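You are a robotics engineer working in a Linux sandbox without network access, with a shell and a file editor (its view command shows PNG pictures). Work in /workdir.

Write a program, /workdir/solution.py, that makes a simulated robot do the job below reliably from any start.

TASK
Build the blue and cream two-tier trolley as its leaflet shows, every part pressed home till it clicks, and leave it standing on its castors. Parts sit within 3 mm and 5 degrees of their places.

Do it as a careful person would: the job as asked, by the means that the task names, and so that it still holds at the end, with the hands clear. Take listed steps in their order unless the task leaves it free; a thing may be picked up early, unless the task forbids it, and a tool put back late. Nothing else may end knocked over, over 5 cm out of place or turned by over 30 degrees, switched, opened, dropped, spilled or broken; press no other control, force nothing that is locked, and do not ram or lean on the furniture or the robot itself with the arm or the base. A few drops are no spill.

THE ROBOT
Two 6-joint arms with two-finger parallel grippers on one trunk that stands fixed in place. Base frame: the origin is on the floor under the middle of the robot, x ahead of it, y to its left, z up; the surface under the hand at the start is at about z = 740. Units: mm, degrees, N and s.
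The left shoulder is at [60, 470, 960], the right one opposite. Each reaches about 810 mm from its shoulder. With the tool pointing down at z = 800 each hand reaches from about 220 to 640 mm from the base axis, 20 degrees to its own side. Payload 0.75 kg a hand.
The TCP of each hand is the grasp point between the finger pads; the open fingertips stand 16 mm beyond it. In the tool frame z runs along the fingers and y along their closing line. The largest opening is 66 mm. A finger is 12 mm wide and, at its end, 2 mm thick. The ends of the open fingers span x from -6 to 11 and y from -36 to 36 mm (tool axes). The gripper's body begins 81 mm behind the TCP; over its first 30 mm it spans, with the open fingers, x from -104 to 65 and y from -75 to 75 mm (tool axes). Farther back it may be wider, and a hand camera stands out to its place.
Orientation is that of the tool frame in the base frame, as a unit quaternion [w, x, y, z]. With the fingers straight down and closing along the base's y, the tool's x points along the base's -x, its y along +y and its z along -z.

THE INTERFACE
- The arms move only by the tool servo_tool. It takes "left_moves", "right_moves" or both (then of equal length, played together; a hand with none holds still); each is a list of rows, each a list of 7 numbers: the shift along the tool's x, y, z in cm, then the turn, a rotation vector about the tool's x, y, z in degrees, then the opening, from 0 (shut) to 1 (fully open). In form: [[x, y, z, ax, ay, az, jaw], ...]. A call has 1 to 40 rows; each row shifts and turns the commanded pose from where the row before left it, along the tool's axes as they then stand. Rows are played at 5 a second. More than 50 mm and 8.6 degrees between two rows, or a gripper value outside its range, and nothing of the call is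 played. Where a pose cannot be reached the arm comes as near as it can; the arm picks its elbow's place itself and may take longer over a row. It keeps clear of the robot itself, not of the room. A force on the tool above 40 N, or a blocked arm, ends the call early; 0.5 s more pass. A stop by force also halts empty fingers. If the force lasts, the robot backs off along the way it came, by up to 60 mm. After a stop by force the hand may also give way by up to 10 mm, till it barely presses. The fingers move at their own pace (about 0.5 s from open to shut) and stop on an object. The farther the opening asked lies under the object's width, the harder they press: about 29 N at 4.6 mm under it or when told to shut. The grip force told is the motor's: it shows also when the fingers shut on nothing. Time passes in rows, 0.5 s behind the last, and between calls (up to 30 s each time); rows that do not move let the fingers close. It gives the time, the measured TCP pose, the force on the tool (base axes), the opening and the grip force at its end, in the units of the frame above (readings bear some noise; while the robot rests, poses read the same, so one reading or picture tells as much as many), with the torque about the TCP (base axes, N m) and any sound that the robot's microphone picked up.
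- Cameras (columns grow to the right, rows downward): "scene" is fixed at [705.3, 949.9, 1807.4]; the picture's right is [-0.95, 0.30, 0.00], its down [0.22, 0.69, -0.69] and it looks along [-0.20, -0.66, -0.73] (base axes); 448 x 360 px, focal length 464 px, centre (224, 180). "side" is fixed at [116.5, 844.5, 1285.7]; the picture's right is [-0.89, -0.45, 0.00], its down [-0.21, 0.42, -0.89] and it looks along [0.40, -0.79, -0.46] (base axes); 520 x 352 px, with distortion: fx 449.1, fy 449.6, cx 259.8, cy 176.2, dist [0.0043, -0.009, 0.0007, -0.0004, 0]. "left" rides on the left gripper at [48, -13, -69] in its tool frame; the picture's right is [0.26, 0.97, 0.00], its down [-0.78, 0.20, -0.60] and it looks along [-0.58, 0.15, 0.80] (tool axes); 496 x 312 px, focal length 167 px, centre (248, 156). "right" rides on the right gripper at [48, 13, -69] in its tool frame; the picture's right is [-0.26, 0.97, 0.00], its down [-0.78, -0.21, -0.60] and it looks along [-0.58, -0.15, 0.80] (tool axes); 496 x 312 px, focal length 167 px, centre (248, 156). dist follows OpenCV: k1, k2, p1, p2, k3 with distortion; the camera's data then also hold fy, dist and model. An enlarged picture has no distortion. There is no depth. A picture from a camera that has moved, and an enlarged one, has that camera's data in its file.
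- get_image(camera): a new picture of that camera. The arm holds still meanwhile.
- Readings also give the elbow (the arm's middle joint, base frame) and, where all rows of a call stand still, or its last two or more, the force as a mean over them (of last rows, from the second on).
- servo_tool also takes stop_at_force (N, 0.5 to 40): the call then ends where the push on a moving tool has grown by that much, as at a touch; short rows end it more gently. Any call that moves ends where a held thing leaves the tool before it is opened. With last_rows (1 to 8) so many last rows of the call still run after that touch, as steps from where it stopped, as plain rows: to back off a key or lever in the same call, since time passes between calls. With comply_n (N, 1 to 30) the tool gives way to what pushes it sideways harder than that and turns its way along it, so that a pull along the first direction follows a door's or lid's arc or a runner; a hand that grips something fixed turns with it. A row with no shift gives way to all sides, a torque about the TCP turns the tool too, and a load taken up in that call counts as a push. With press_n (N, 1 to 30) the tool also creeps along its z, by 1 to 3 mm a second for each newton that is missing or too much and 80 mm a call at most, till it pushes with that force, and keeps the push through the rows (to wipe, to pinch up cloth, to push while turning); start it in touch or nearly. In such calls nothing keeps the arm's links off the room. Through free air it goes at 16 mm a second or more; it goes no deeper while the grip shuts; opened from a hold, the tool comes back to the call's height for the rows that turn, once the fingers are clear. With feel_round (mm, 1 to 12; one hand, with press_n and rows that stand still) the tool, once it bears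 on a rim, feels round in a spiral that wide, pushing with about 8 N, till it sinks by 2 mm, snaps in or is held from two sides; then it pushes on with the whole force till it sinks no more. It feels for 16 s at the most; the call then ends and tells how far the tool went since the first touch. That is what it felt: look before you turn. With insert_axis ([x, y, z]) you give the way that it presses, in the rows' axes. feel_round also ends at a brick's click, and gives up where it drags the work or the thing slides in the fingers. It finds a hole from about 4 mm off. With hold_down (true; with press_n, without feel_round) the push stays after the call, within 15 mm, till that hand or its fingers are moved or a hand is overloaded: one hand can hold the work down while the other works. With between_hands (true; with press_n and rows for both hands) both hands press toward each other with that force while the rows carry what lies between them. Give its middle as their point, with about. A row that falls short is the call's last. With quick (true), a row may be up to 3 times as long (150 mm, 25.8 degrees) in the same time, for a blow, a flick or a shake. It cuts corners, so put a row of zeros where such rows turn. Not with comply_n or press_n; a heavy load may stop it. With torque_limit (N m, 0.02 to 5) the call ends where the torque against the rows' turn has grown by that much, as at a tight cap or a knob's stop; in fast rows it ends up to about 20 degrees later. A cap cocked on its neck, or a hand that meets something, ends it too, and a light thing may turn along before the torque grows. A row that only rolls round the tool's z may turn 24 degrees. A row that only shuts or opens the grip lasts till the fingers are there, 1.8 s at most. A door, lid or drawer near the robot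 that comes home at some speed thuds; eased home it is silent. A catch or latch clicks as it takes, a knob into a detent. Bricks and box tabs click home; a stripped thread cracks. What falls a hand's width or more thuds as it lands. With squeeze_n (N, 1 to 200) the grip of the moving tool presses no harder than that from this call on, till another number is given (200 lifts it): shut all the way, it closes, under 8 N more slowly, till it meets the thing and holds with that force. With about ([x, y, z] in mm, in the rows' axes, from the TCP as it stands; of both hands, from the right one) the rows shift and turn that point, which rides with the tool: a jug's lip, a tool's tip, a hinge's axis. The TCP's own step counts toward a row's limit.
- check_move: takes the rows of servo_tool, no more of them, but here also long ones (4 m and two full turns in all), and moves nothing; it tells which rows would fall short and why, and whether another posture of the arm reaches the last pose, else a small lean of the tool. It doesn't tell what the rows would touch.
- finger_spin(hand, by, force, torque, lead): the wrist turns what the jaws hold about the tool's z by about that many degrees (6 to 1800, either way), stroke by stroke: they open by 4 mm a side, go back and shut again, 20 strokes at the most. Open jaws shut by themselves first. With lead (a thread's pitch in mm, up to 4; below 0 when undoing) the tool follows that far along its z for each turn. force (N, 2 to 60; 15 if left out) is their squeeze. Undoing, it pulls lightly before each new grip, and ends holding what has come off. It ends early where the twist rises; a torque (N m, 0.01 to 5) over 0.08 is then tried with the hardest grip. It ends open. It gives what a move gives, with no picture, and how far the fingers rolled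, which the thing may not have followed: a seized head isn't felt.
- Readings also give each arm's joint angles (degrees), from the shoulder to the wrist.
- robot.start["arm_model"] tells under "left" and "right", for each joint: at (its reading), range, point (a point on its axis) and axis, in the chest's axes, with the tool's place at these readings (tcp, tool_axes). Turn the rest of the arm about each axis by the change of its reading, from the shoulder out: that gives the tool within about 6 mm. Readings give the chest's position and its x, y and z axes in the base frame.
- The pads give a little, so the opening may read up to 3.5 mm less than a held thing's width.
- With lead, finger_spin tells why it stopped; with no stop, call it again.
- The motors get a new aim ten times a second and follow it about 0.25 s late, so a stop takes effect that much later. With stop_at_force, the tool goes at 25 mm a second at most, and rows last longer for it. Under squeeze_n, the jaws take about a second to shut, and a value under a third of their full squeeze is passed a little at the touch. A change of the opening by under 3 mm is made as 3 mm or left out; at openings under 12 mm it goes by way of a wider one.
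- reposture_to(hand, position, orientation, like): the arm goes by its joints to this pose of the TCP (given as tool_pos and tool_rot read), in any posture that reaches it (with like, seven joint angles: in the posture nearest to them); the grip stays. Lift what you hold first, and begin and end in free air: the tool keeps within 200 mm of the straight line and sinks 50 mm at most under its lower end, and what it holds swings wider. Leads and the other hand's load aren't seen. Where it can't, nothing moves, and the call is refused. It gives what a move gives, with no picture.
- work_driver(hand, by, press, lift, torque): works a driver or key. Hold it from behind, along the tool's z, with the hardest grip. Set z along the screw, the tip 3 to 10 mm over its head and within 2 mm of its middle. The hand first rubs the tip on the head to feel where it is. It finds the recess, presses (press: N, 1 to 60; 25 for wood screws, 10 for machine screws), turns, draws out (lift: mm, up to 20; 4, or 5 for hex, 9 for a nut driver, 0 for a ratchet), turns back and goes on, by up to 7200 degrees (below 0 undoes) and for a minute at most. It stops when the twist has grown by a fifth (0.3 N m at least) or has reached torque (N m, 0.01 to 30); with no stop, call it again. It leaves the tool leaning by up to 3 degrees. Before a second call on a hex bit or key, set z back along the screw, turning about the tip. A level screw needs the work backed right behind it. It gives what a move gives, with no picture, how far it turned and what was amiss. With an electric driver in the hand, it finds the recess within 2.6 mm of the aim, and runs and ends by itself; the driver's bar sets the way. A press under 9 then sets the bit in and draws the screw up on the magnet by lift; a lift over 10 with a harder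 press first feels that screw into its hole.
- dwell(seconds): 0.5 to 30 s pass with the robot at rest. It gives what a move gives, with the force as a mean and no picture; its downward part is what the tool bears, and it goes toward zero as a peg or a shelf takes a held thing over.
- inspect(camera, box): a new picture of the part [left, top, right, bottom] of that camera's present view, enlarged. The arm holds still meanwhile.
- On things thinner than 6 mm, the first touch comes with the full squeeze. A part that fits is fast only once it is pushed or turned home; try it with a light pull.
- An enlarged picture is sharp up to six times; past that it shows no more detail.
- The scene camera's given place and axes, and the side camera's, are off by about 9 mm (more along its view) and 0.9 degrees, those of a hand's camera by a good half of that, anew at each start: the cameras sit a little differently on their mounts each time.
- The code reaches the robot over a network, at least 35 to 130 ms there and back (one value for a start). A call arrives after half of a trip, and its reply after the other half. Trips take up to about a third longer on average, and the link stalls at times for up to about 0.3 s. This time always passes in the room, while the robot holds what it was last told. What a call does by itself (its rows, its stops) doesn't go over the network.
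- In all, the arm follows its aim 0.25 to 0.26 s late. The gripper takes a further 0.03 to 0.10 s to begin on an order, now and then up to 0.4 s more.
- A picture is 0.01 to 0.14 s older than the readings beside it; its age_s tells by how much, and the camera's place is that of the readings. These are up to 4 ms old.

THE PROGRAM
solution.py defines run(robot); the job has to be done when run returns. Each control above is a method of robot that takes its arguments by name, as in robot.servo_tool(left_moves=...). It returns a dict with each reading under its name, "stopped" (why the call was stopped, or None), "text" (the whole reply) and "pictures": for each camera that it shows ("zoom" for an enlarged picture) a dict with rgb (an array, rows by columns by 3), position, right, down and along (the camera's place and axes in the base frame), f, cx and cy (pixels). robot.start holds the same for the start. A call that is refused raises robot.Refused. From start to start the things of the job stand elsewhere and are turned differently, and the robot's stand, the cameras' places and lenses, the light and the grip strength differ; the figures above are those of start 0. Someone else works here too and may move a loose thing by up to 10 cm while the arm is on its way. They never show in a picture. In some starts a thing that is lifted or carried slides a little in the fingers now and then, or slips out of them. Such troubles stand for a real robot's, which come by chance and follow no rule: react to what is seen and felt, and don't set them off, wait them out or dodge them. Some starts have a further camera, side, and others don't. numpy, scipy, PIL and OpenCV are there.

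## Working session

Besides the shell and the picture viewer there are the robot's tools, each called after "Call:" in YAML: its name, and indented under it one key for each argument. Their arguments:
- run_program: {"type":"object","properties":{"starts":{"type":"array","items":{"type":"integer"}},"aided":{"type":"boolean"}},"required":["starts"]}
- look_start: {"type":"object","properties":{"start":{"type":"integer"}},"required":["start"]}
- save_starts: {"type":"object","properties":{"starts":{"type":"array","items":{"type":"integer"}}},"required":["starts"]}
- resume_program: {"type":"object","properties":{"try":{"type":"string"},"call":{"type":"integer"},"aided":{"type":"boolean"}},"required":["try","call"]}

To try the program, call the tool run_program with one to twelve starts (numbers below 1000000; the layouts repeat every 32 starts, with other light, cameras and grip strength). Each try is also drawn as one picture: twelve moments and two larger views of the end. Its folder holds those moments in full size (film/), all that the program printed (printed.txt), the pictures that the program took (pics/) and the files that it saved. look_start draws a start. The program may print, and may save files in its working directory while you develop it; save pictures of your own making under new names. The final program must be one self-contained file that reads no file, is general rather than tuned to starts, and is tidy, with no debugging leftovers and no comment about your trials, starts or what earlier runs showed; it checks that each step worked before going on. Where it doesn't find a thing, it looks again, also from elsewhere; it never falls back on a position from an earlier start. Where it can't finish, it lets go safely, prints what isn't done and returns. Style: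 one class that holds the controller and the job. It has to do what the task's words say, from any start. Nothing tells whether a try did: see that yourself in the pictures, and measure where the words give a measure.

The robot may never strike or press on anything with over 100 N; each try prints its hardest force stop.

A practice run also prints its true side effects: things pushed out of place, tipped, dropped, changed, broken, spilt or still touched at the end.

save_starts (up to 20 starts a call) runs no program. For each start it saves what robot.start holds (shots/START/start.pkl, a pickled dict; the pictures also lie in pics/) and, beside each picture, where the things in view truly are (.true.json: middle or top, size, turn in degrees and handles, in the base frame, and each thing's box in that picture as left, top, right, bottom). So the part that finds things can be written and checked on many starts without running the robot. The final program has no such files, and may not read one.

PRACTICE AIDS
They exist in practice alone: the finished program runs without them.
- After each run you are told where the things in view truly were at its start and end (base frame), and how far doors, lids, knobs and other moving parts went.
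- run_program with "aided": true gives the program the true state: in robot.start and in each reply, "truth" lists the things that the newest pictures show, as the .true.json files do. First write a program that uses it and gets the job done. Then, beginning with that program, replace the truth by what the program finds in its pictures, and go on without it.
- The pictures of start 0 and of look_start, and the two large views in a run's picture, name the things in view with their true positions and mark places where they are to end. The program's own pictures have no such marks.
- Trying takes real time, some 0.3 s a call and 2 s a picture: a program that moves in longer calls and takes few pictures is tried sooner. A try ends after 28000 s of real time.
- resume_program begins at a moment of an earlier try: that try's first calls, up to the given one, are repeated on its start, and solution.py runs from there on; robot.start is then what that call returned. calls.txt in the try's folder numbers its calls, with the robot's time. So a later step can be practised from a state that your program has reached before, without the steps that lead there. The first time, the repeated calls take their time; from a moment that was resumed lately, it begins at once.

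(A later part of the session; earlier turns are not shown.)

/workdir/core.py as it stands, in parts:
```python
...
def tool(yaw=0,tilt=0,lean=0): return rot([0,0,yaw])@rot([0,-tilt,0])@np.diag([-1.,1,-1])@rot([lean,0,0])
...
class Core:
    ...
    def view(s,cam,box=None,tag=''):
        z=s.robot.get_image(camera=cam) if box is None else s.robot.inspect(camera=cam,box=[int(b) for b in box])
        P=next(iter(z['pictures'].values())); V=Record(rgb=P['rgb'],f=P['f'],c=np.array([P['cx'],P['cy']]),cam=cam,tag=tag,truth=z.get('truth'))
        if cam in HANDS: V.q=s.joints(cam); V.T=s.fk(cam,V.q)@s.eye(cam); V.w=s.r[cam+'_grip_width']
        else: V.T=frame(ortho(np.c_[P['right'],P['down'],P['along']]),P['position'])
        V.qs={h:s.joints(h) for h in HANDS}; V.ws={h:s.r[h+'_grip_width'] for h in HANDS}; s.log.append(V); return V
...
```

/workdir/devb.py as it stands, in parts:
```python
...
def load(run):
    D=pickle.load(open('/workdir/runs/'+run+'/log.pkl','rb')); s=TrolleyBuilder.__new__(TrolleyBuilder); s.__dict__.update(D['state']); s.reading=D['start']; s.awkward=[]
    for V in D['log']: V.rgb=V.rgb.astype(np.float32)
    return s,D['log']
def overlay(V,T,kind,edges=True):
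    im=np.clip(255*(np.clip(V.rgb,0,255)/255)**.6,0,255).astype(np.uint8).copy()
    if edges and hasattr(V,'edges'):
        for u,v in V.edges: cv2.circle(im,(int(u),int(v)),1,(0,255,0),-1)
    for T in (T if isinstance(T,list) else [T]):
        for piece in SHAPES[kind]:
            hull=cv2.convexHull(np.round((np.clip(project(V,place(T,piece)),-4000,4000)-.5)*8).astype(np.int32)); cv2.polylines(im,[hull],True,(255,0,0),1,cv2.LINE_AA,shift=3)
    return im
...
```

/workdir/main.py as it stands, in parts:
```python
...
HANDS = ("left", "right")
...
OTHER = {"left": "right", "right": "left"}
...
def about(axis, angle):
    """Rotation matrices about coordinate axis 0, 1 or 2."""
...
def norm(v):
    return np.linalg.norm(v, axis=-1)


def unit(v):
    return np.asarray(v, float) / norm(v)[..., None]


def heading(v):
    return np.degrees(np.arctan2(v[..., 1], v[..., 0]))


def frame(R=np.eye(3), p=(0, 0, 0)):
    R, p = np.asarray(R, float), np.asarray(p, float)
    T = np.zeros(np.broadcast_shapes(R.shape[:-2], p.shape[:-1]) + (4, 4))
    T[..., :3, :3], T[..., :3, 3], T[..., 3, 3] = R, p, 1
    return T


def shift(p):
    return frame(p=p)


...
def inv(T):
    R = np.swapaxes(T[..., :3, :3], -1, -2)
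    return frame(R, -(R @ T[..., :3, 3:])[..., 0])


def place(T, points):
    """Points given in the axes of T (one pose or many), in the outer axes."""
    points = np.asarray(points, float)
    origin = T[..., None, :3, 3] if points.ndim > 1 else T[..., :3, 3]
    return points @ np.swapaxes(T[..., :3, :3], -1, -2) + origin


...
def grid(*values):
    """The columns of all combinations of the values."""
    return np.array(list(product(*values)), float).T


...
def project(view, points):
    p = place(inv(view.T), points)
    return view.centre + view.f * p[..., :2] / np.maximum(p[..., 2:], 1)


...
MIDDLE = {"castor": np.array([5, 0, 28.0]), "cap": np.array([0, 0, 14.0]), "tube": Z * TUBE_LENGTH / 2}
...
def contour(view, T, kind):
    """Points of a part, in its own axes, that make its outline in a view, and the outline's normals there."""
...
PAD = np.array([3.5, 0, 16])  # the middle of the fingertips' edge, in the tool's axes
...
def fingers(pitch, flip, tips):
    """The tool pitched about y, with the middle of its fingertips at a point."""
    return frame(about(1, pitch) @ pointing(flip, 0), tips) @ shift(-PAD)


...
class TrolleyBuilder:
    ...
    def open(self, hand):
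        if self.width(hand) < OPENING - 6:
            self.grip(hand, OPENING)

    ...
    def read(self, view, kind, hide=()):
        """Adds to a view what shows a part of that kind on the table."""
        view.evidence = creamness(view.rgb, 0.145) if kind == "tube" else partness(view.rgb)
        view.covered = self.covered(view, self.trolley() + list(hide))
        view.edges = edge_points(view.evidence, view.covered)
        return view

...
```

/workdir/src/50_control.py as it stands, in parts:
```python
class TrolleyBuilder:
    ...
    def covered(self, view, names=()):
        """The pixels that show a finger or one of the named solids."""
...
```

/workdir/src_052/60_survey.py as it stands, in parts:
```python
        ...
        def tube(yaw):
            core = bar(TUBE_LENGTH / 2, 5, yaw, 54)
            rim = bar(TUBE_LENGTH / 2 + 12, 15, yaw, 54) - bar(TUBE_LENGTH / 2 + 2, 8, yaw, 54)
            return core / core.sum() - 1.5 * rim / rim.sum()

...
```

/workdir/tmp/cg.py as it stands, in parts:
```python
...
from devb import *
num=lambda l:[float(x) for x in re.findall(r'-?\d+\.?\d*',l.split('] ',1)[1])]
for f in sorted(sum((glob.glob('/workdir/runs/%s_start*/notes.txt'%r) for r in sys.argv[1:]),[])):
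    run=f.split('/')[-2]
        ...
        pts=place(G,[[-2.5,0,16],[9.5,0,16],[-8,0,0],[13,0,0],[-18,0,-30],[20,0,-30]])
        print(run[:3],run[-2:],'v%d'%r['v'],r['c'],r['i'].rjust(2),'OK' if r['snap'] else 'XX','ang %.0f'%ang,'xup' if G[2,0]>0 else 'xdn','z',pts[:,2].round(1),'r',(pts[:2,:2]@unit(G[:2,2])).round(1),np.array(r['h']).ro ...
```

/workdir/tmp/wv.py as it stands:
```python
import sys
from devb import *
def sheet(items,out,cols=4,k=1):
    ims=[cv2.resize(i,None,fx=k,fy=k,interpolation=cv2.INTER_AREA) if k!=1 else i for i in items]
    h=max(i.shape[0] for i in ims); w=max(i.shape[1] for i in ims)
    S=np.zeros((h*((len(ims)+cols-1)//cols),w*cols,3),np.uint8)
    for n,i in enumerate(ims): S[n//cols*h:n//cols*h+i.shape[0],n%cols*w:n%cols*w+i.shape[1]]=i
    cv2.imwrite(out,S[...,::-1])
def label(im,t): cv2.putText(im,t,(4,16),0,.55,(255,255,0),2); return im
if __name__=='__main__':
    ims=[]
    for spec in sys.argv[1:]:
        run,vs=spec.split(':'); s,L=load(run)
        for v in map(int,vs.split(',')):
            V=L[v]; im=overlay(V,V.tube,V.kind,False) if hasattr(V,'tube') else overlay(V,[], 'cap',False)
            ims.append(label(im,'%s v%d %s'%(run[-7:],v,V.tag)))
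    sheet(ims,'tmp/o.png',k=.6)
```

View /workdir/tmp/o.png

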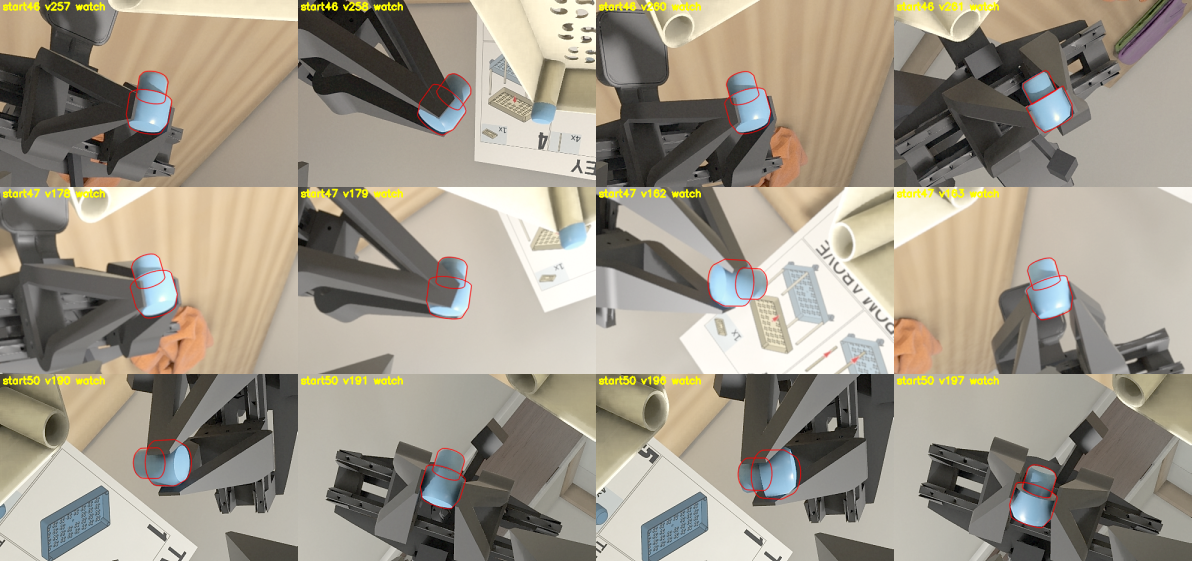

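```bash
cd /workdir; cat > tmp/tg.py <<'E'
import sys,re,glob
from devb import *
num=lambda l:[float(x) for x in re.findall(r'-?\d+\.?\d*',l.split('] ',1)[1])]
for f in sorted(sum((glob.glob('/workdir/runs/%s_start*/notes.txt'%r) for r in sys.argv[1:]),[])):
    run=f.split('/')[-2]
    try: s,L=load(run)
    except Exception as e: continue
    R=[];cur=None
    for l in open(f):
        w=l.split('] ',1)[-1].split()
        if not w: continue
        if w[0]=='insert': cur=dict(kind=w[1],c=w[2],i=w[3],snap=False,h=None,q=num(l)[-6:],n=l.split()[0][1:],after=None); R.append(cur)
        elif cur is None: continue
        elif w[0]=='tray' and cur['h'] is None: cur['before']=np.array(num(l))
        elif w[0]=='watch' and cur['h'] is None: cur['v']=int(l.split(']')[0].split('v')[1])-1; cur['w']=num(l)
        elif w[0]=='hooked': cur['h']=num(l)[:3]
        elif w[0]=='tray' and cur['after'] is None: cur['after']=np.array(num(l))
        elif 'heard' in l and 'snap' in l: cur['snap']=True
    for k,r in enumerate(R):
        if r['kind']!='tube' or not r['h']: continue
        if r['after'] is None: r['after']=R[k+1].get('before',r['before'])
        V=L[r['v']]; hand=OTHER[V.hand]; tool=V.fingers[HANDS.index(hand)][0]
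        G=inv(V.tube)@tool
        ang=np.degrees(np.arccos(-G[2,2]))
        toward=unit((s.arms[hand].shoulder-V.tube[:3,3])*[1,1,0])
        rel=(heading(tool[:3,2])-heading(-toward)+180)%360-180
        print(r['c'],'OK' if r['snap'] else 'XX',run[:3],run[-2:],r['n'].rjust(4),'v%d'%r['v'],r['i'].rjust(2),'ang %.0f'%ang,'rel %4.0f'%rel,'at %.0f'%place(G,PAD)[2],'sc %.2f'%r['w'][1],np.array(r['h']).round(1),'mv',(r['after']-r['before'])[[1,2,-1]].round(1),np.array(r['q']).round())
E
./py tmp/tg.py 056 057 | sort | cut -c1-170
```

```text
0 OK 056 34  913 v162  3 ang 70 rel  -79 at 55 sc 0.63 [-1.3  1.8 -9.6] mv [-3.1  2.5 -1.7] [-23.  48.  83. -64.  91. -46.]
0 OK 056 35  882 v149  3 ang 70 rel  -83 at 56 sc 0.64 [ 0.3  0.7 -6.4] mv [-1.6  5.9 -0.7] [-20.  48.  83. -62.  96. -45.]
0 OK 056 39  971 v174  3 ang 70 rel  -81 at 55 sc 0.65 [ 2.4  3.4 -7.8] mv [-2.7  4.2 -2. ] [-22.  47.  84. -64.  91. -42.]
0 OK 056 40 1020 v187  8 ang 61 rel  -15 at 57 sc 0.70 [-0.3 -0.2 -6.6] mv [-0.8  1.5 -0.6] [-31.  17. 137.  39. -36. -20.]
0 OK 056 45 1013 v176  6 ang 61 rel  -34 at 57 sc 0.71 [-1.7  1.4 -6.2] mv [-1.9  3.7  0.1] [-29.  22. 127.  80. -51. -40.]
0 OK 057 42  817 v144  3 ang 70 rel  -81 at 55 sc 0.60 [-1.8  1.8 -7.4] mv [-1.7  5.8  0.3] [-23.  49.  81. -61.  92. -46.]
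0 OK 057 43  853 v154  7 ang 61 rel  -22 at 56 sc 0.70 [ 0.   2.  -6.6] mv [-3.6  3.3 -1. ] [-36.  24. 123.  60. -38. -34.]
0 OK 057 46  959 v171  3 ang 61 rel  -74 at 57 sc 0.75 [-1.3  2.2 -7.6] mv [-3.7  3.6 -1.5] [-28.  47.  78. -58.  87. -53.]
0 OK 057 47  847 v147  8 ang 61 rel  -12 at 56 sc 0.63 [-0.7  0.9 -6.1] mv [-2.9  2.  -0.7] [-37.  19. 133.  32. -35. -20.]
0 OK 057 48  992 v179  0 ang 30 rel  -84 at 53 sc 0.60 [-0.2  2.  -5. ] mv [-1.   2.4 -0.4] [-40.  48.  58. -24.  94. 137.]
0 OK 057 49 1148 v198  8 ang 70 rel  -18 at 68 sc 0.69 [-1.4 -0.1 -8. ] mv [-5.2  0.2 -1.2] [-28.  25. 129.  37. -47. -17.]
0 OK 057 50  887 v153  6 ang 72 rel  -43 at 58 sc 0.62 [-0.3  2.1 -8.1] mv [-1.8  3.9  0.6] [-20.  25. 124.  95. -55. -36.]
0 OK 057 51  937 v168  4 ang 59 rel  -59 at 55 sc 0.70 [ 0.   0.8 -5.2] mv [-6.8  3.8 -2.4] [-33.  52.  65. -66.  74. 111.]
0 XX 056 45  987 v172  7 ang 62 rel  -22 at 60 sc 0.53 [ 0.9 -1.8 -1.9] mv [ 1.8 -3.4 -0.6] [-35.  18. 135.  56. -42. -30.]
0 XX 057 48  925 v167  8 ang 61 rel  -11 at 38 sc 0.54 [ 1.  -5.6  4.7] mv [  6.8 -32.9  -3.4] [-38.  18. 135.  28. -40. -19.]
0 XX 057 48  965 v175  2 ang 30 rel  -62 at 55 sc 0.40 [ 0.2 -2.3 -1.2] mv [-1.4 -0.6  0.4] [-36.  40.  73. -32.  78. 118.]
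0 XX 057 50  862 v148  7 ang 61 rel  -29 at 46 sc 0.61 [7.1 1.7 1.2] mv [ -6.8 -12.2  -3.2] [-24.  19. 133.  75. -46. -31.]
1 OK 056 34  864 v153  5 ang 72 rel  -64 at 57 sc 0.52 [-1.2  1.  -8.9] mv [0.1 2.1 1.1] [-15.  57.  64. -76.  79. -61.]
1 OK 056 35  827 v140  7 ang 71 rel  -39 at 56 sc 0.62 [-1.8  2.8 -7.1] mv [-0.3  2.   1.2] [ -15.   43.   95. -102.   57.  -46.]
1 OK 056 39  912 v165  9 ang 70 rel  -10 at 55 sc 0.56 [-1.6  2.  -7.6] mv [-1.4  1.3  0.6] [-28.  34. 113.  22. -41. -13.]
1 OK 056 40  971 v178  9 ang 70 rel  -12 at 57 sc 0.64 [-1.3  0.7 -7.1] mv [0.3 1.1 0.8] [-24.  34. 112.  28. -37. -17.]
1 OK 056 45  935 v163  9 ang 70 rel   -7 at 63 sc 0.57 [-1.5  0.5 -7.2] mv [1.5 2.2 1.1] [-33.  31. 117.  16. -39. -14.]
1 OK 057 42  767 v135  6 ang 70 rel  -51 at 56 sc 0.62 [-1.6  1.9 -7.8] mv [-1.7  3.5  0.5] [-17.  50.  79. -84.  64. -57.]
1 OK 057 43  801 v145  7 ang 61 rel  -32 at 55 sc 0.63 [-0.6  0.5 -8.5] mv [1.5 1.3 0.8] [-25.  41.  87.  93. -41. -65.]
1 OK 057 46  908 v162  6 ang 71 rel  -48 at 54 sc 0.64 [-0.8  1.7 -7.1] mv [0.5 2.9 1.2] [-19.  51.  77. -86.  64. -58.]
1 OK 057 47  792 v138  6 ang 62 rel  -47 at 54 sc 0.63 [-0.4  0.2 -6.9] mv [3.5 2.4 1.2] [-17.  46.  79. -75.  61. -67.]
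1 OK 057 48  830 v147  8 ang 60 rel  -22 at 64 sc 0.58 [-1.2  1.6 -7.6] mv [0.5 1.2 1.1] [-24.  33. 103.  68. -35. -53.]
1 OK 057 49 1094 v189  6 ang 72 rel  -55 at 55 sc 0.46 [ 0.5  1.2 -5.5] mv [1.6 2.4 0.7] [-12.  57.  64. -83.  70. -63.]
1 OK 057 50  811 v139  8 ang 60 rel  -25 at 57 sc 0.67 [-0.5  2.7 -9. ] mv [1.6 1.5 1.1] [-21.  32. 105.  80. -35. -50.]
1 OK 057 51  888 v159  7 ang 60 rel  -30 at 55 sc 0.66 [-0.4  2.2 -5.8] mv [1.6 3.1 0.4] [-29.  55.  60. -75.  39. -87.]
2 OK 056 34  806 v144  6 ang 59 rel   12 at 58 sc 0.57 [-1.1 -1.2 -5.2] mv [-3.9 -2.1  1.9] [ 40.  18. 134. -39. -35.  20.]
2 OK 056 35  774 v131  7 ang 58 rel   23 at 57 sc 0.57 [-2.6 -1.8 -9. ] mv [-6.6 -1.2  1.1] [ 36.  21. 123. -75. -34.  44.]
2 OK 056 39  863 v156 21 ang 59 rel   75 at 53 sc 0.61 [ 2.1 -0.4 -7.1] mv [-2.2 -2.   1.8] [24. 44. 82. 55. 85. 52.]
2 OK 056 40  925 v169  2 ang 60 rel   11 at 52 sc 0.64 [-0.1 -1.  -5.6] mv [-4.7 -1.4  0.8] [ 41.  22. 128. -29. -31.  17.]
2 OK 056 45  884 v154  8 ang 63 rel   86 at 56 sc 0.59 [-1.6 -1.  -7.5] mv [ 1.7 -3.8 -0.1] [29. 44. 84. 49. 92. 36.]
2 OK 057 42  714 v126  6 ang 61 rel   12 at 56 sc 0.62 [-0.6 -2.3 -7.1] mv [ 0.4 -4.5 -0.8] [ 37.  18. 136. -32. -37.  19.]
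2 OK 057 43  750 v136  2 ang 60 rel  -36 at 55 sc 0.65 [-1.4  0.2 -6.7] mv [-3.6 -1.4  0.4] [ 65.  22. 127.  83. -52. -36.]
2 OK 057 46  856 v153  6 ang 60 rel   92 at 54 sc 0.61 [ 0.2 -1.6 -6.8] mv [-3.5 -3.6  1.6] [ 22.  49.  72.  50. 100.  44.]
2 OK 057 47  739 v129  6 ang 59 rel   12 at 56 sc 0.54 [ 0.2 -1.2 -5.6] mv [-1.5 -2.7  0.7] [ 38.  18. 134. -35. -37.  20.]
2 OK 057 48  776 v138  8 ang 60 rel   88 at 49 sc 0.64 [ 0.9 -1.2 -6.4] mv [0.7 0.8 1.8] [28. 50. 72. 45. 95. 46.]
2 OK 057 49 1044 v180  6 ang 61 rel   67 at 61 sc 0.63 [ 1.6 -0.8 -5.2] mv [-1.5 -1.1  1.7] [23. 46. 80. 59. 80. 54.]
2 OK 057 50  759 v130  2 ang 61 rel    9 at 45 sc 0.61 [-1.7 -0.7 -5.8] mv [-4.4 -1.6  0.5] [ 45.  24. 128. -22. -34.  15.]
2 OK 057 51  837 v150  2 ang 59 rel  -26 at 56 sc 0.66 [-4.  -1.2 -7.4] mv [-4.4 -1.5  0.7] [ 48.  18. 134.  64. -44. -32.]
2 XX 056 35  747 v127  6 ang 55 rel   11 at 56 sc 0.46 [ 3.2 -0.1  0.6] mv [ 1.8  1.  -0.8] [ 41.  20. 131. -35. -34.  18.]
3 OK 056 34  740 v135 11 ang 60 rel   61 at 55 sc 0.55 [-2.  -0.5 -9.3] mv [-0.6 -2.2 -0.6] [18. 54. 63. 59. 74. 69.]
3 OK 056 35  684 v118 10 ang 60 rel   47 at 54 sc 0.66 [-0.7 -4.3 -8.6] mv [ 2.3 -4.5 -1. ] [21. 47. 77. 70. 58. 68.]
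3 OK 056 39  811 v147 11 ang 61 rel   59 at 56 sc 0.56 [-1.2 -2.8 -8.6] mv [ 4.  -3.4 -1.7] [17. 55. 61. 65. 74. 71.]
3 OK 056 40  857 v160  3 ang 59 rel   33 at 52 sc 0.64 [-0.7 -0.9 -8.2] mv [-1.5 -1.7 -0.6] [ 23.  42.  86. -93. -42.  65.]
3 OK 056 45  810 v145  6 ang 59 rel   20 at 57 sc 0.59 [ 0.  -2.8 -7. ] mv [ 3.8 -1.9 -1.3] [ 27.  29. 112. -62. -33.  34.]
3 OK 057 42  648 v117 11 ang 60 rel   60 at 56 sc 0.58 [-1.2 -2.2 -7.8] mv [-1.1 -5.  -0.7] [16. 54. 63. 65. 75. 69.]
3 OK 057 43  681 v127  9 ang 60 rel   63 at 56 sc 0.61 [-1.7 -1.5 -8.8] mv [ 0.1 -2.5 -1.1] [  14.   51.   66.   60.   77. -113.]
3 OK 057 46  798 v144  6 ang 58 rel   49 at 55 sc 0.53 [-0.5 -1.9 -7.5] mv [ 0.6 -3.3 -1. ] [13. 45. 79. 75. 61. 65.]
3 OK 057 47  677 v120  2 ang 60 rel  -29 at 58 sc 0.62 [-1.4 -0.8 -7.7] mv [-0.1 -0.5 -1. ] [ 47.  36.  95.  92. -38. -61.]
3 OK 057 48  713 v129  2 ang 60 rel   21 at 52 sc 0.60 [ -1.3  -1.4 -10.5] mv [-1.6 -2.2 -0.7] [ 25.  34. 103. -72. -34.  47.]
3 OK 057 49  976 v171  1 ang 60 rel  -41 at 56 sc 0.61 [ 1.1  0.8 -5.3] mv [ 0.  -0.4 -0.6] [ 48.  51.  68. 105. -53. -75.]
3 OK 057 50  691 v121  3 ang 59 rel   31 at 53 sc 0.63 [ 0.1 -2.1 -6.7] mv [ 1.  -2.7 -1.4] [ 26.  42.  87. -92. -41.  67.]
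3 OK 057 51  778 v141  0 ang 59 rel  -44 at 53 sc 0.61 [-1.4  1.5 -6. ] mv [-2.4  0.8  0.2] [ 39.  42.  85. 101. -56. -64.]
3 XX 056 39  684 v121  9 ang 60 rel   58 at 49 sc 0.32 [ 3.8 -1.5  5.6] mv [-5.2  2.   1.7] [  17.   54.   61.   64.   74. -108.]
3 XX 057 43  661 v123  9 ang 60 rel   63 at 60 sc 0.49 [ 1.9 -1.1 -3.6] mv [1.6 0.  0.1] [  14.   52.   66.   60.   77. -114.]
3 XX 057 46  731 v132  7 ang 59 rel   62 at 55 sc 0.54 [ 4.4 -1.6  0.1] mv [ 4.5  0.  -0. ] [12. 53. 65. 68. 77. 65.]
3 XX 057 46  752 v136  7 ang 59 rel   62 at 46 sc 0.48 [ 5.1  3.3 10.7] mv [ 0.7 -0.8  1.1] [12. 53. 64. 67. 77. 66.]
3 XX 057 46  775 v140  6 ang 58 rel   50 at 54 sc 0.48 [6.3 0.3 2.9] mv [ 0.2 -0.2 -0.4] [13. 46. 80. 77. 61. 62.]
3 XX 057 47  631 v113  9 ang 60 rel   61 at 61 sc 0.44 [ 2.7 -1.7 -3.6] mv [ 0.1 -0.3  0.1] [  17.   53.   63.   63.   75. -111.]
3 XX 057 47  654 v117  9 ang 57 rel   60 at 58 sc 0.48 [ 2.3  0.1 -3.4] mv [ 1.7  0.  -0.1] [  17.   53.   63.   63.   75. -110.]
```

```bash
cd /workdir; ./py tmp/wv.py 056_start39:120,121 057_start43:122,123 057_start46:131,132,135,136,139,140 057_start47:112,113 057_start48:166,167 057_start50:147,148 056_start45:171,172 056_start35:126,127; grep -hE "slide|watch tube|hooked|insert tube" runs/057_start46/notes.txt | head -24 | cut -c1-150
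```

```text
[189 t244 v44] hooked [-1.86  1.89 -9.08] 29.6
[311 t422 v62] hooked [ -5.36  -4.06 -10.01] 29.6
[530 t720 v101] hooked [ -6.74   6.5  -12.8 ] 30.4
[586 t802 v108] hooked [ -4.55  -6.03 -12.89] 29.6
[731 t1017 v129] insert tube 3 7 9.2 [12.25 53.05 64.52 68.1  77.27 64.85]
[738 t1024 v131] slide 0 [-0.  1.  0.]
[745 t1033 v133] watch tube 2 0.54 [ 0.2  -0.7   0.99] [-0.   0.9 -0. ]
[750 t1044 v133] hooked [ 4.36 -1.62  0.06] 10.8
[752 t1047 v133] insert tube 3 7 11.44 [12.4  52.83 64.3  67.23 76.98 65.5 ]
[759 t1054 v135] slide 0 [-0. -2.  0.]
[766 t1063 v137] watch tube 2 0.48 [10.03  1.9  -6.78] [-0.  -0.3 -0. ]
[773 t1077 v137] hooked [ 5.07  3.34 10.7 ] 11.0
[775 t1080 v137] insert tube 3 6 24.25 [12.85 46.49 80.26 77.2  61.39 61.63]
[782 t1087 v139] slide -10 [ 0.  3. -0.]
[789 t1095 v141] watch tube 2 0.48 [-6.95  1.2   4.86] [ 0.   1.8 -0. ]
[796 t1108 v141] hooked [6.31 0.28 2.94] 10.8
[798 t1111 v141] insert tube 3 6 23.93 [13.36 45.36 79.28 74.53 60.89 64.91]
[805 t1118 v143] slide 0 [-0. -0. -0.]
[812 t1126 v145] watch tube 2 0.53 [-1.73 -0.5   0.67] [-0.  0. -0.]
[815 t1134 v145] hooked [-0.48 -1.93 -7.46] 10.8
[856 t1196 v150] insert tube 2 6 7.44 [21.89 49.36 72.25 50.35 99.73 43.64]
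[864 t1205 v152] slide 0 [-0.  2.  0.]
[871 t1214 v154] watch tube 2 0.61 [1.  0.7 0. ] [-0.  0. -0.]
[875 t1223 v154] hooked [ 0.25 -1.55 -6.8 ] 10.6
```

View /workdir/tmp/o.png

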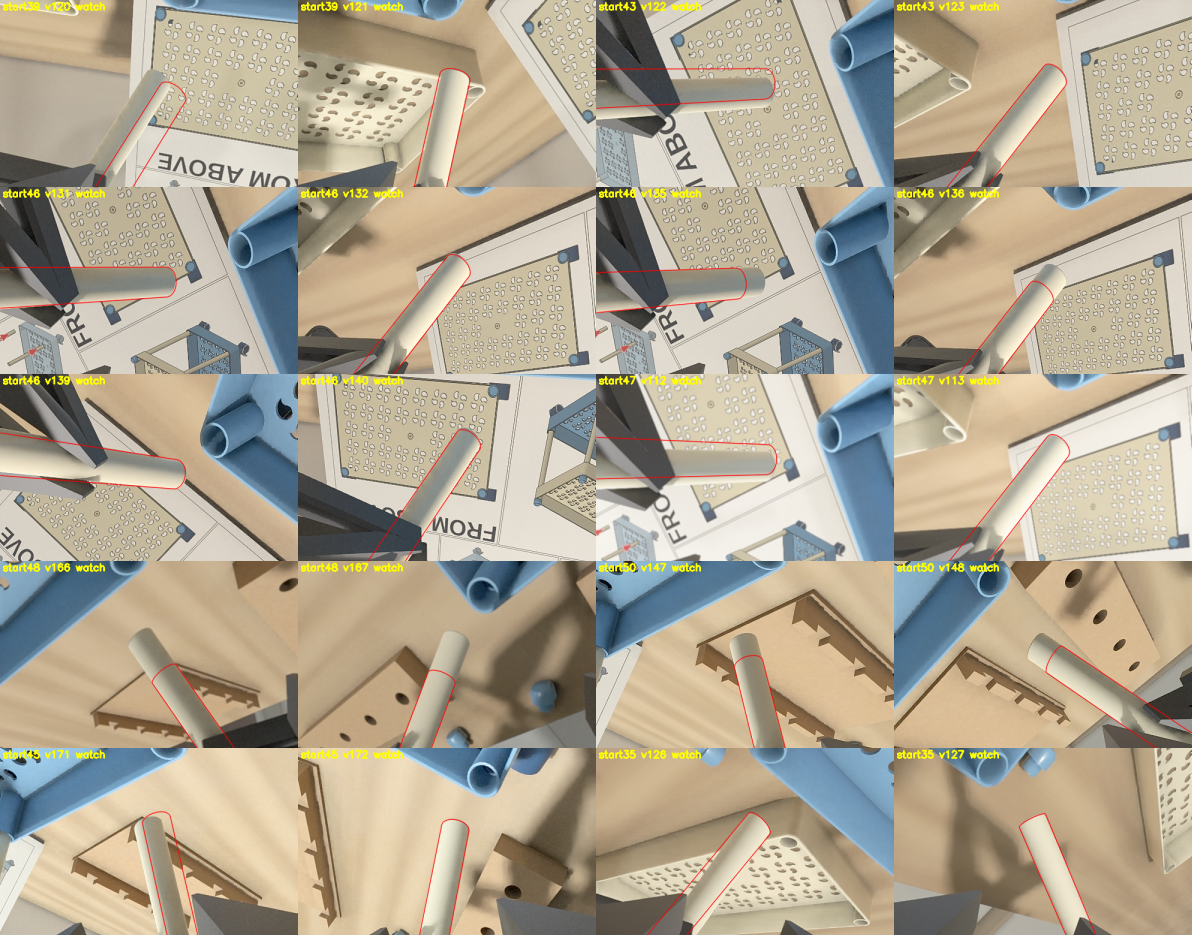

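```bash
cd /workdir; cat > tmp/mkb.py <<'E'
import sys,re,glob,pickle
from devb import *
num=lambda l:[float(x) for x in re.findall(r'-?\d+\.?\d*',l.split('] ',1)[1])]
out=[]
for f in sorted(sum((glob.glob('/workdir/runs/%s_start*/notes.txt'%r) for r in sys.argv[1:]),[])):
    run=f.split('/')[-2]
    try: s,L=load(run)
    except Exception as e: continue
    R=[];cur=None
    for l in open(f):
        w=l.split('] ',1)[-1].split()
        if not w: continue
        if w[0]=='insert': cur=dict(kind=w[1],snap=False,h=None); R.append(cur)
        elif cur is None: continue
        elif w[0]=='watch' and cur['h'] is None: cur['v']=int(l.split(']')[0].split('v')[1])-1; cur['n']=int(w[2])
        elif w[0]=='hooked': cur['h']=num(l)[:3]
        elif 'heard' in l and 'snap' in l: cur['snap']=True
    for r in R:
        if r['kind']!='tube' or not r['h'] or not hasattr(L[r['v']],'was'): continue
        vs=L[r['v']-r['n']:r['v']+1]
        hand=OTHER[vs[-1].hand]
        for V in vs: V.covered=s.covered(V); V.rgb=V.rgb.astype(np.uint8); V.solids=None
        out.append(Record(name='%s_%s v%d'%(run[:3],run.split('start')[1],r['v']),ok=r['snap'],views=vs,T=vs[-1].tube,was=vs[-1].was,tool=vs[-1].fingers[HANDS.index(hand)][0]))
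pickle.dump(out,open('tmp/tubes.pkl','wb')); print(len(out),sum(o.ok for o in out))
o=out[-1]
print(place(o.T,MIDDLE['tube']),o.T[:3,2]); print([t for t in o.views[-1].truth if 'tube' in t['name']])
print(o.views[-1].f,norm(o.views[-1].T[:3,3]-o.T[:3,3]))
E
./py tmp/mkb.py 054 055 056 057; ls -la tmp/tubes.pkl
```

```text
Traceback (most recent call last):
  File "/workdir/tmp/mkb.py", line 19, in <module>
    if r['kind']!='tube' or not r['h'] or not hasattr(L[r['v']],'was'): continue
                                                        ~^^^^^
KeyError: 'v'
ls: cannot access 'tmp/tubes.pkl': No such file or directory
```

```bash
cd /workdir; sed -i "s/or not r\['h'\] or not hasattr/or not r['h'] or 'v' not in r or not hasattr/" tmp/mkb.py; ./py tmp/mkb.py 054 055 056 057; ls -la tmp/tubes.pkl
```

```text
76 63
[405.73  49.91 933.01] [-0.25  0.32  0.91]
[{'name': 'cream tube', 'centre': [407.0, 46.0, 932.0], 'size': [12.0, 12.0, 180.0], 'yaw': -17.0, 'tilt': 24, 'foot_top_z': [846.0, 1017.0]}, {'name': 'cream tube', 'centre': [586.0, 21.0, 883.0], 'size': [12.0, 12.0, 180.0], 'yaw': 25.0, 'tilt': 0, 'foot_top_z': [793.0, 973.0]}, {'name': 'cream tube', 'centre': [429.0, -260.0, 883.0], 'size': [12.0, 12.0, 180.0], 'yaw': 104.0, 'tilt': 180, 'foot_top_z': [793.0, 973.0]}, {'name': 'cream tube', 'centre': [588.0, -259.0, 883.0], 'size': [12.0, 12.0, 180.0], 'yaw': 97.0, 'tilt': 180, 'foot_top_z': [793.0, 973.0]}]
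650.9 183.56043147724432
-rw-r--r-- 1 agent agent 141953855 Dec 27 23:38 tmp/tubes.pkl
```

```bash
cd /workdir; cat > tmp/tt.py <<'E'
import sys,pickle,time
from devb import *
from wv import sheet,label
B=pickle.load(open('tmp/tubes.pkl','rb'))
for o in B:
    for V in o.views: V.rgb=V.rgb.astype(np.float32)
P=dict(blur=.35,k=3,sat=.03,inside=1.0,thr=.3,endw=1.5)
def slopes(view,T,blur):
    sigma=blur*view.f/norm(T[:3,3]-view.T[:3,3])
    r,g,b=cv2.split(cv2.GaussianBlur(np.log(view.rgb+10,dtype=np.float32),(0,0),sigma)*np.float32(sigma/8))
    image=cv2.merge([g,P['k']*(r-g),P['k']*(g-b)])
    return [np.where(view.covered[...,None],np.nan,cv2.Sobel(image,-1,*way)) for way in ((1,0),(0,1))]
def sample(view,G,pts,normal):
    pix=(project(view,pts)-.5).astype(np.float32); sh=pix.shape[:-1]
    dx,dy=(cv2.remap(g,pix.reshape(sh[0],-1,2),None,cv2.INTER_LINEAR,borderMode=cv2.BORDER_CONSTANT,borderValue=(np.nan,)*3).reshape(*sh,3) for g in G)
    across,along=(norm(dx*n[...,:1]+dy*n[...,1:]) for n in (normal,normal@[[0,-1],[1,0]]))
    return across,along
def edge(a,l): return np.maximum(a-1.5*l,0)/(a+P['sat'])
def track_tube(views,T,tool):
    Gs=[slopes(v,T,P['blur']) for v in views]
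    side=unit(np.cross(tool[:3,1],T[:3,2])); held=(inv(T)@tool@shift(PAD/2))[2,3]
    F=frame(np.c_[side,np.cross(T[:3,2],side),T[:3,2]],T[:3,3])
    a,b,y=grid(np.arange(-3,3.1,1),np.arange(-12,12.1,.5),np.arange(-2.5,2.6,.5))
    poses=F@frame(about(1,np.degrees((a-b)/held)),np.c_[b,y,0*y])
    s=np.arange(6,held,2.)
    score=-(a**2/300+b**2/3000+y**2/150)
    for v,G in zip(views,Gs):
        u=unit(np.cross(F[:3,2],F[:3,3]-v.T[:3,3])); n=unit(np.diff(project(v,[F[:3,3],F[:3,3]+u]),axis=0))[0]
        pts=place(poses,np.outer(s,Z))[:,:,None]+np.outer([-6.1,6.1,-4.5,-2,2,4.5],u)
        ac,al=sample(v,G,pts,n)
        e=np.nan_to_num(edge(ac,al)[...,:2],nan=.3).mean((1,2)); t=np.nan_to_num((al/(al+P['sat']))[...,2:],nan=.15).mean((1,2))
        score=score+(e-P['inside']*t)/len(views)
    F=poses[score.argmax()]; top=score.max()
    s=np.arange(-30,30.1,.5); total=-(s/25)**2
    for v,G in zip(views,Gs):
        u=unit(np.cross(F[:3,2],F[:3,3]-v.T[:3,3])); w=np.cross(u,F[:3,2]); n=unit(np.diff(project(v,[F[:3,3],F[:3,3]+u]),axis=0))[0]
        mid=place(F,np.outer(s,Z))
        ac,al=sample(v,G,mid[:,None]+np.outer([-6.1,6.1],u),n)
        e=np.nan_to_num(edge(ac,al)-P['thr']).sum(1)*.5
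        pts,nr=contour(v,F,'tube'); end=(pts[:,2]==0)
        ac,al=sample(v,G,place(F@shift(np.outer(s,Z)),pts[end]),nr[end])
        total=total+np.cumsum(e[::-1])[::-1]*.5+P['endw']*12*np.nan_to_num(edge(ac,al)).mean(1)
    return F@shift(Z*s[total.argmax()]),top
if __name__=='__main__':
    for a in sys.argv[1:]: k,v=a.split('='); P[k]=float(v)
    t0=time.time(); ims=[]; D=[]
    for o in B:
        T,sc=track_tube(o.views,o.was,o.tool); o.new=T
        d=place(inv(o.T),T[:3,3]); w=place(inv(o.was),T[:3,3]); D.append(d)
        if not o.ok or norm(d)>1.5:
            print(o.name,'OK' if o.ok else 'XX','sc %.2f'%sc,'vs old',d.round(1),'vs was',w.round(1))
            for V in o.views:
                c=project(V,place(T,Z*12)).astype(int); im=np.pad(overlay(V,T,'tube',False),((150,150),(150,150),(0,0)))[c[1]+40:c[1]+260,c[0]+40:c[0]+260]
                ims.append(label(im.copy(),o.name))
    print(time.time()-t0,np.median(np.abs(D),0))
    sheet(ims,'tmp/o.png',cols=8,k=.8)
E
./py tmp/tt.py
```

```text
Traceback (most recent call last):
  File "/workdir/tmp/tt.py", line 48, in <module>
    T,sc=track_tube(o.views,o.was,o.tool); o.new=T
         ~~~~~~~~~~^^^^^^^^^^^^^^^^^^^^^^
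  File "/workdir/tmp/tt.py", line 41, in track_tube
    ac,al=sample(v,G,place(F@shift(np.outer(s,Z)),pts[end]),nr[end])
          ~~~~~~^^^^^^^^^^^^^^^^^^^^^^^^^^^^^^^^^^^^^^^^^^^^^^^^^^^^
  File "/workdir/tmp/tt.py", line 15, in sample
    dx,dy=(cv2.remap(g,pix.reshape(sh[0],-1,2),None,cv2.INTER_LINEAR,borderMode=cv2.BORDER_CONSTANT,borderValue=(np.nan,)*3).reshape(*sh,3) for g in G)
    ^^^^^
  File "/workdir/tmp/tt.py", line 15, in <genexpr>
    dx,dy=(cv2.remap(g,pix.reshape(sh[0],-1,2),None,cv2.INTER_LINEAR,borderMode=cv2.BORDER_CONSTANT,borderValue=(np.nan,)*3).reshape(*sh,3) for g in G)
           ~~~~~~~~~^^^^^^^^^^^^^^^^^^^^^^^^^^^^^^^^^^^^^^^^^^^^^^^^^^^^^^^^^^^^^^^^^^^^^^^^^^^^^^^^^^^^^^^^^^^^^^^^^^^^^^^^
cv2.error: OpenCV(4.12.0) /io/opencv/modules/imgproc/src/imgwarp.cpp:1703: error: (-215:Assertion failed) !_map1.empty() in function 'remap'
```

View /workdir/tmp/o.png

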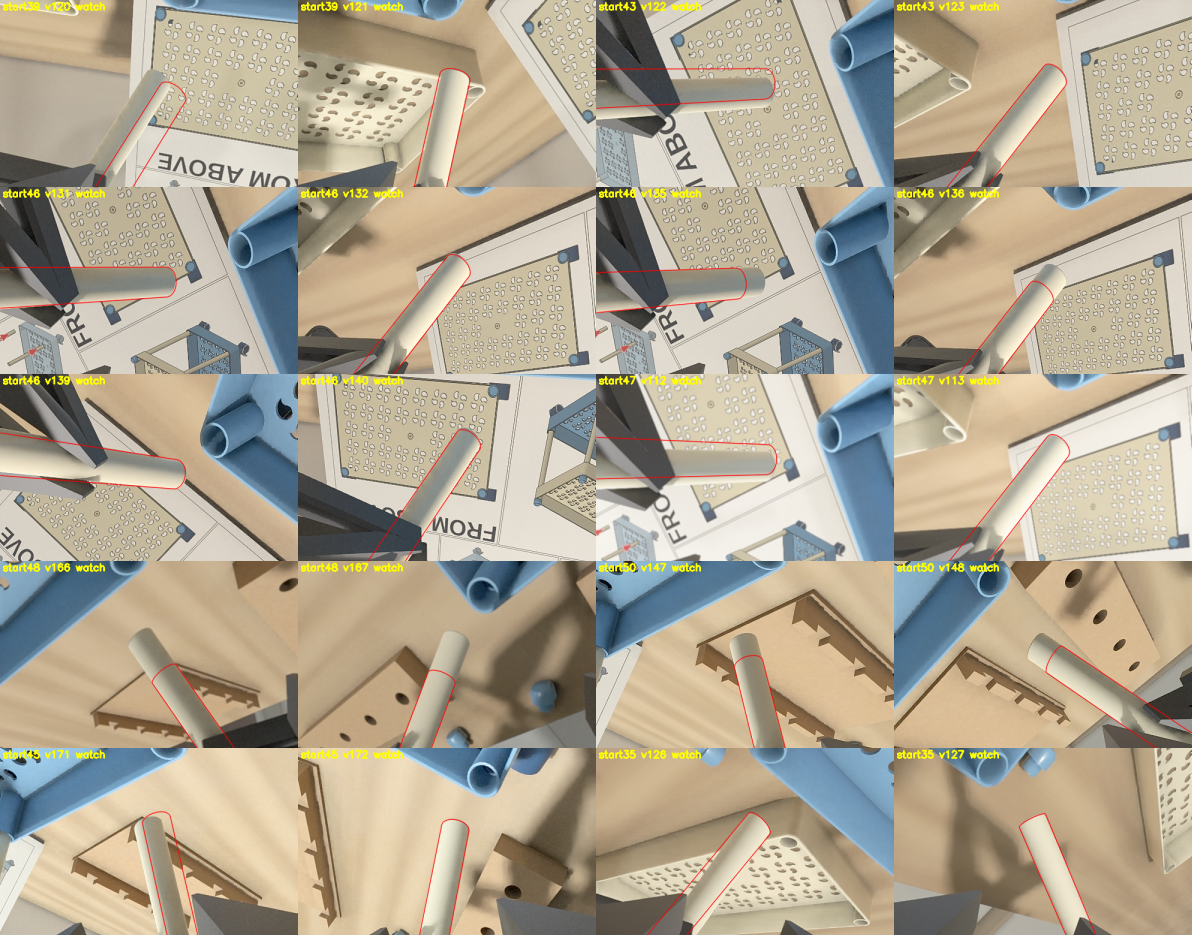

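```bash
cd /workdir; ./py - <<'E'
s=open('tmp/tt.py').read()
s=s.replace("""        pts,nr=contour(v,F,'tube'); end=(pts[:,2]==0)
        ac,al=sample(v,G,place(F@shift(np.outer(s,Z)),pts[end]),nr[end])
""","""        w=w*np.sign((F[:3,3]-v.T[:3,3])@w)*np.sign((F[:3,3]-v.T[:3,3])@F[:3,2])
        ph=np.radians(np.linspace(-60,60,9)); arc=6.1*(np.outer(np.sin(ph),u)+np.outer(np.cos(ph),w))
        t=unit(np.gradient(project(v,F[:3,3]+arc),axis=0))@[[0,-1],[1,0]]
        ac,al=sample(v,G,mid[:,None]+arc,t)
""")
open('tmp/tt.py','w').write(s)
E
./py tmp/tt.py
```

```text
055_32 v123 OK sc 0.13 vs old [1.5 0.5 0.4] vs was [ 1.1  0.1 -2. ]
055_33 v160 XX sc 0.25 vs old [ 0.4 -0.3  0.3] vs was [ 0.5 -0.9 -1. ]
056_35 v127 XX sc 0.30 vs old [-0.4  0.3  0.3] vs was [ 0.1  1.1 -1.5]
056_39 v121 XX sc 0.26 vs old [-10.9   4.1  -6.8] vs was [-1.6 -0.8 -1.5]
056_39 v156 OK sc 0.31 vs old [-0.9  1.5  0.8] vs was [ 0.   0.5 -2. ]
056_45 v172 XX sc 0.36 vs old [-5.5  0.8  3.5] vs was [-0.  2.  1.]
057_43 v123 XX sc 0.24 vs old [ 4.7 -1.8  4. ] vs was [ 1.6  0.8 -1. ]
057_46 v132 XX sc 0.29 vs old [ 0.  -0.2 -0.7] vs was [ 1.   0.5 -1. ]
057_46 v136 XX sc 0.27 vs old [ -0.3  -0.1 -11.1] vs was [-1. -2.  1.]
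057_46 v140 XX sc 0.27 vs old [ 0.7  0.7 -0.6] vs was [ 1.4 -0.5 -9. ]
057_47 v113 XX sc 0.25 vs old [ 3.9 -1.3  3.4] vs was [ 0.5  0.9 -3.5]
057_47 v117 XX sc 0.26 vs old [-0.1  0.1  0.2] vs was [ 3.1 -2.4  4.5]
057_48 v138 OK sc 0.37 vs old [ 0.8 -0.7 -2.9] vs was [1.  1.2 0.5]
057_48 v167 XX sc 0.36 vs old [  0.1   0.  -18.6] vs was [-0.5  1.   0. ]
057_48 v175 XX sc 0.27 vs old [-3.5 -2.9  2. ] vs was [ 0.5 -2.5  0.5]
057_49 v189 OK sc 0.23 vs old [-1.4  0.8  1. ] vs was [0.5 2.  1.5]
057_50 v148 XX sc 0.38 vs old [  0.6  -0.3 -10.7] vs was [-0.   1.   2.5]
23.70970320701599 [0.25 0.29 0.37]
```

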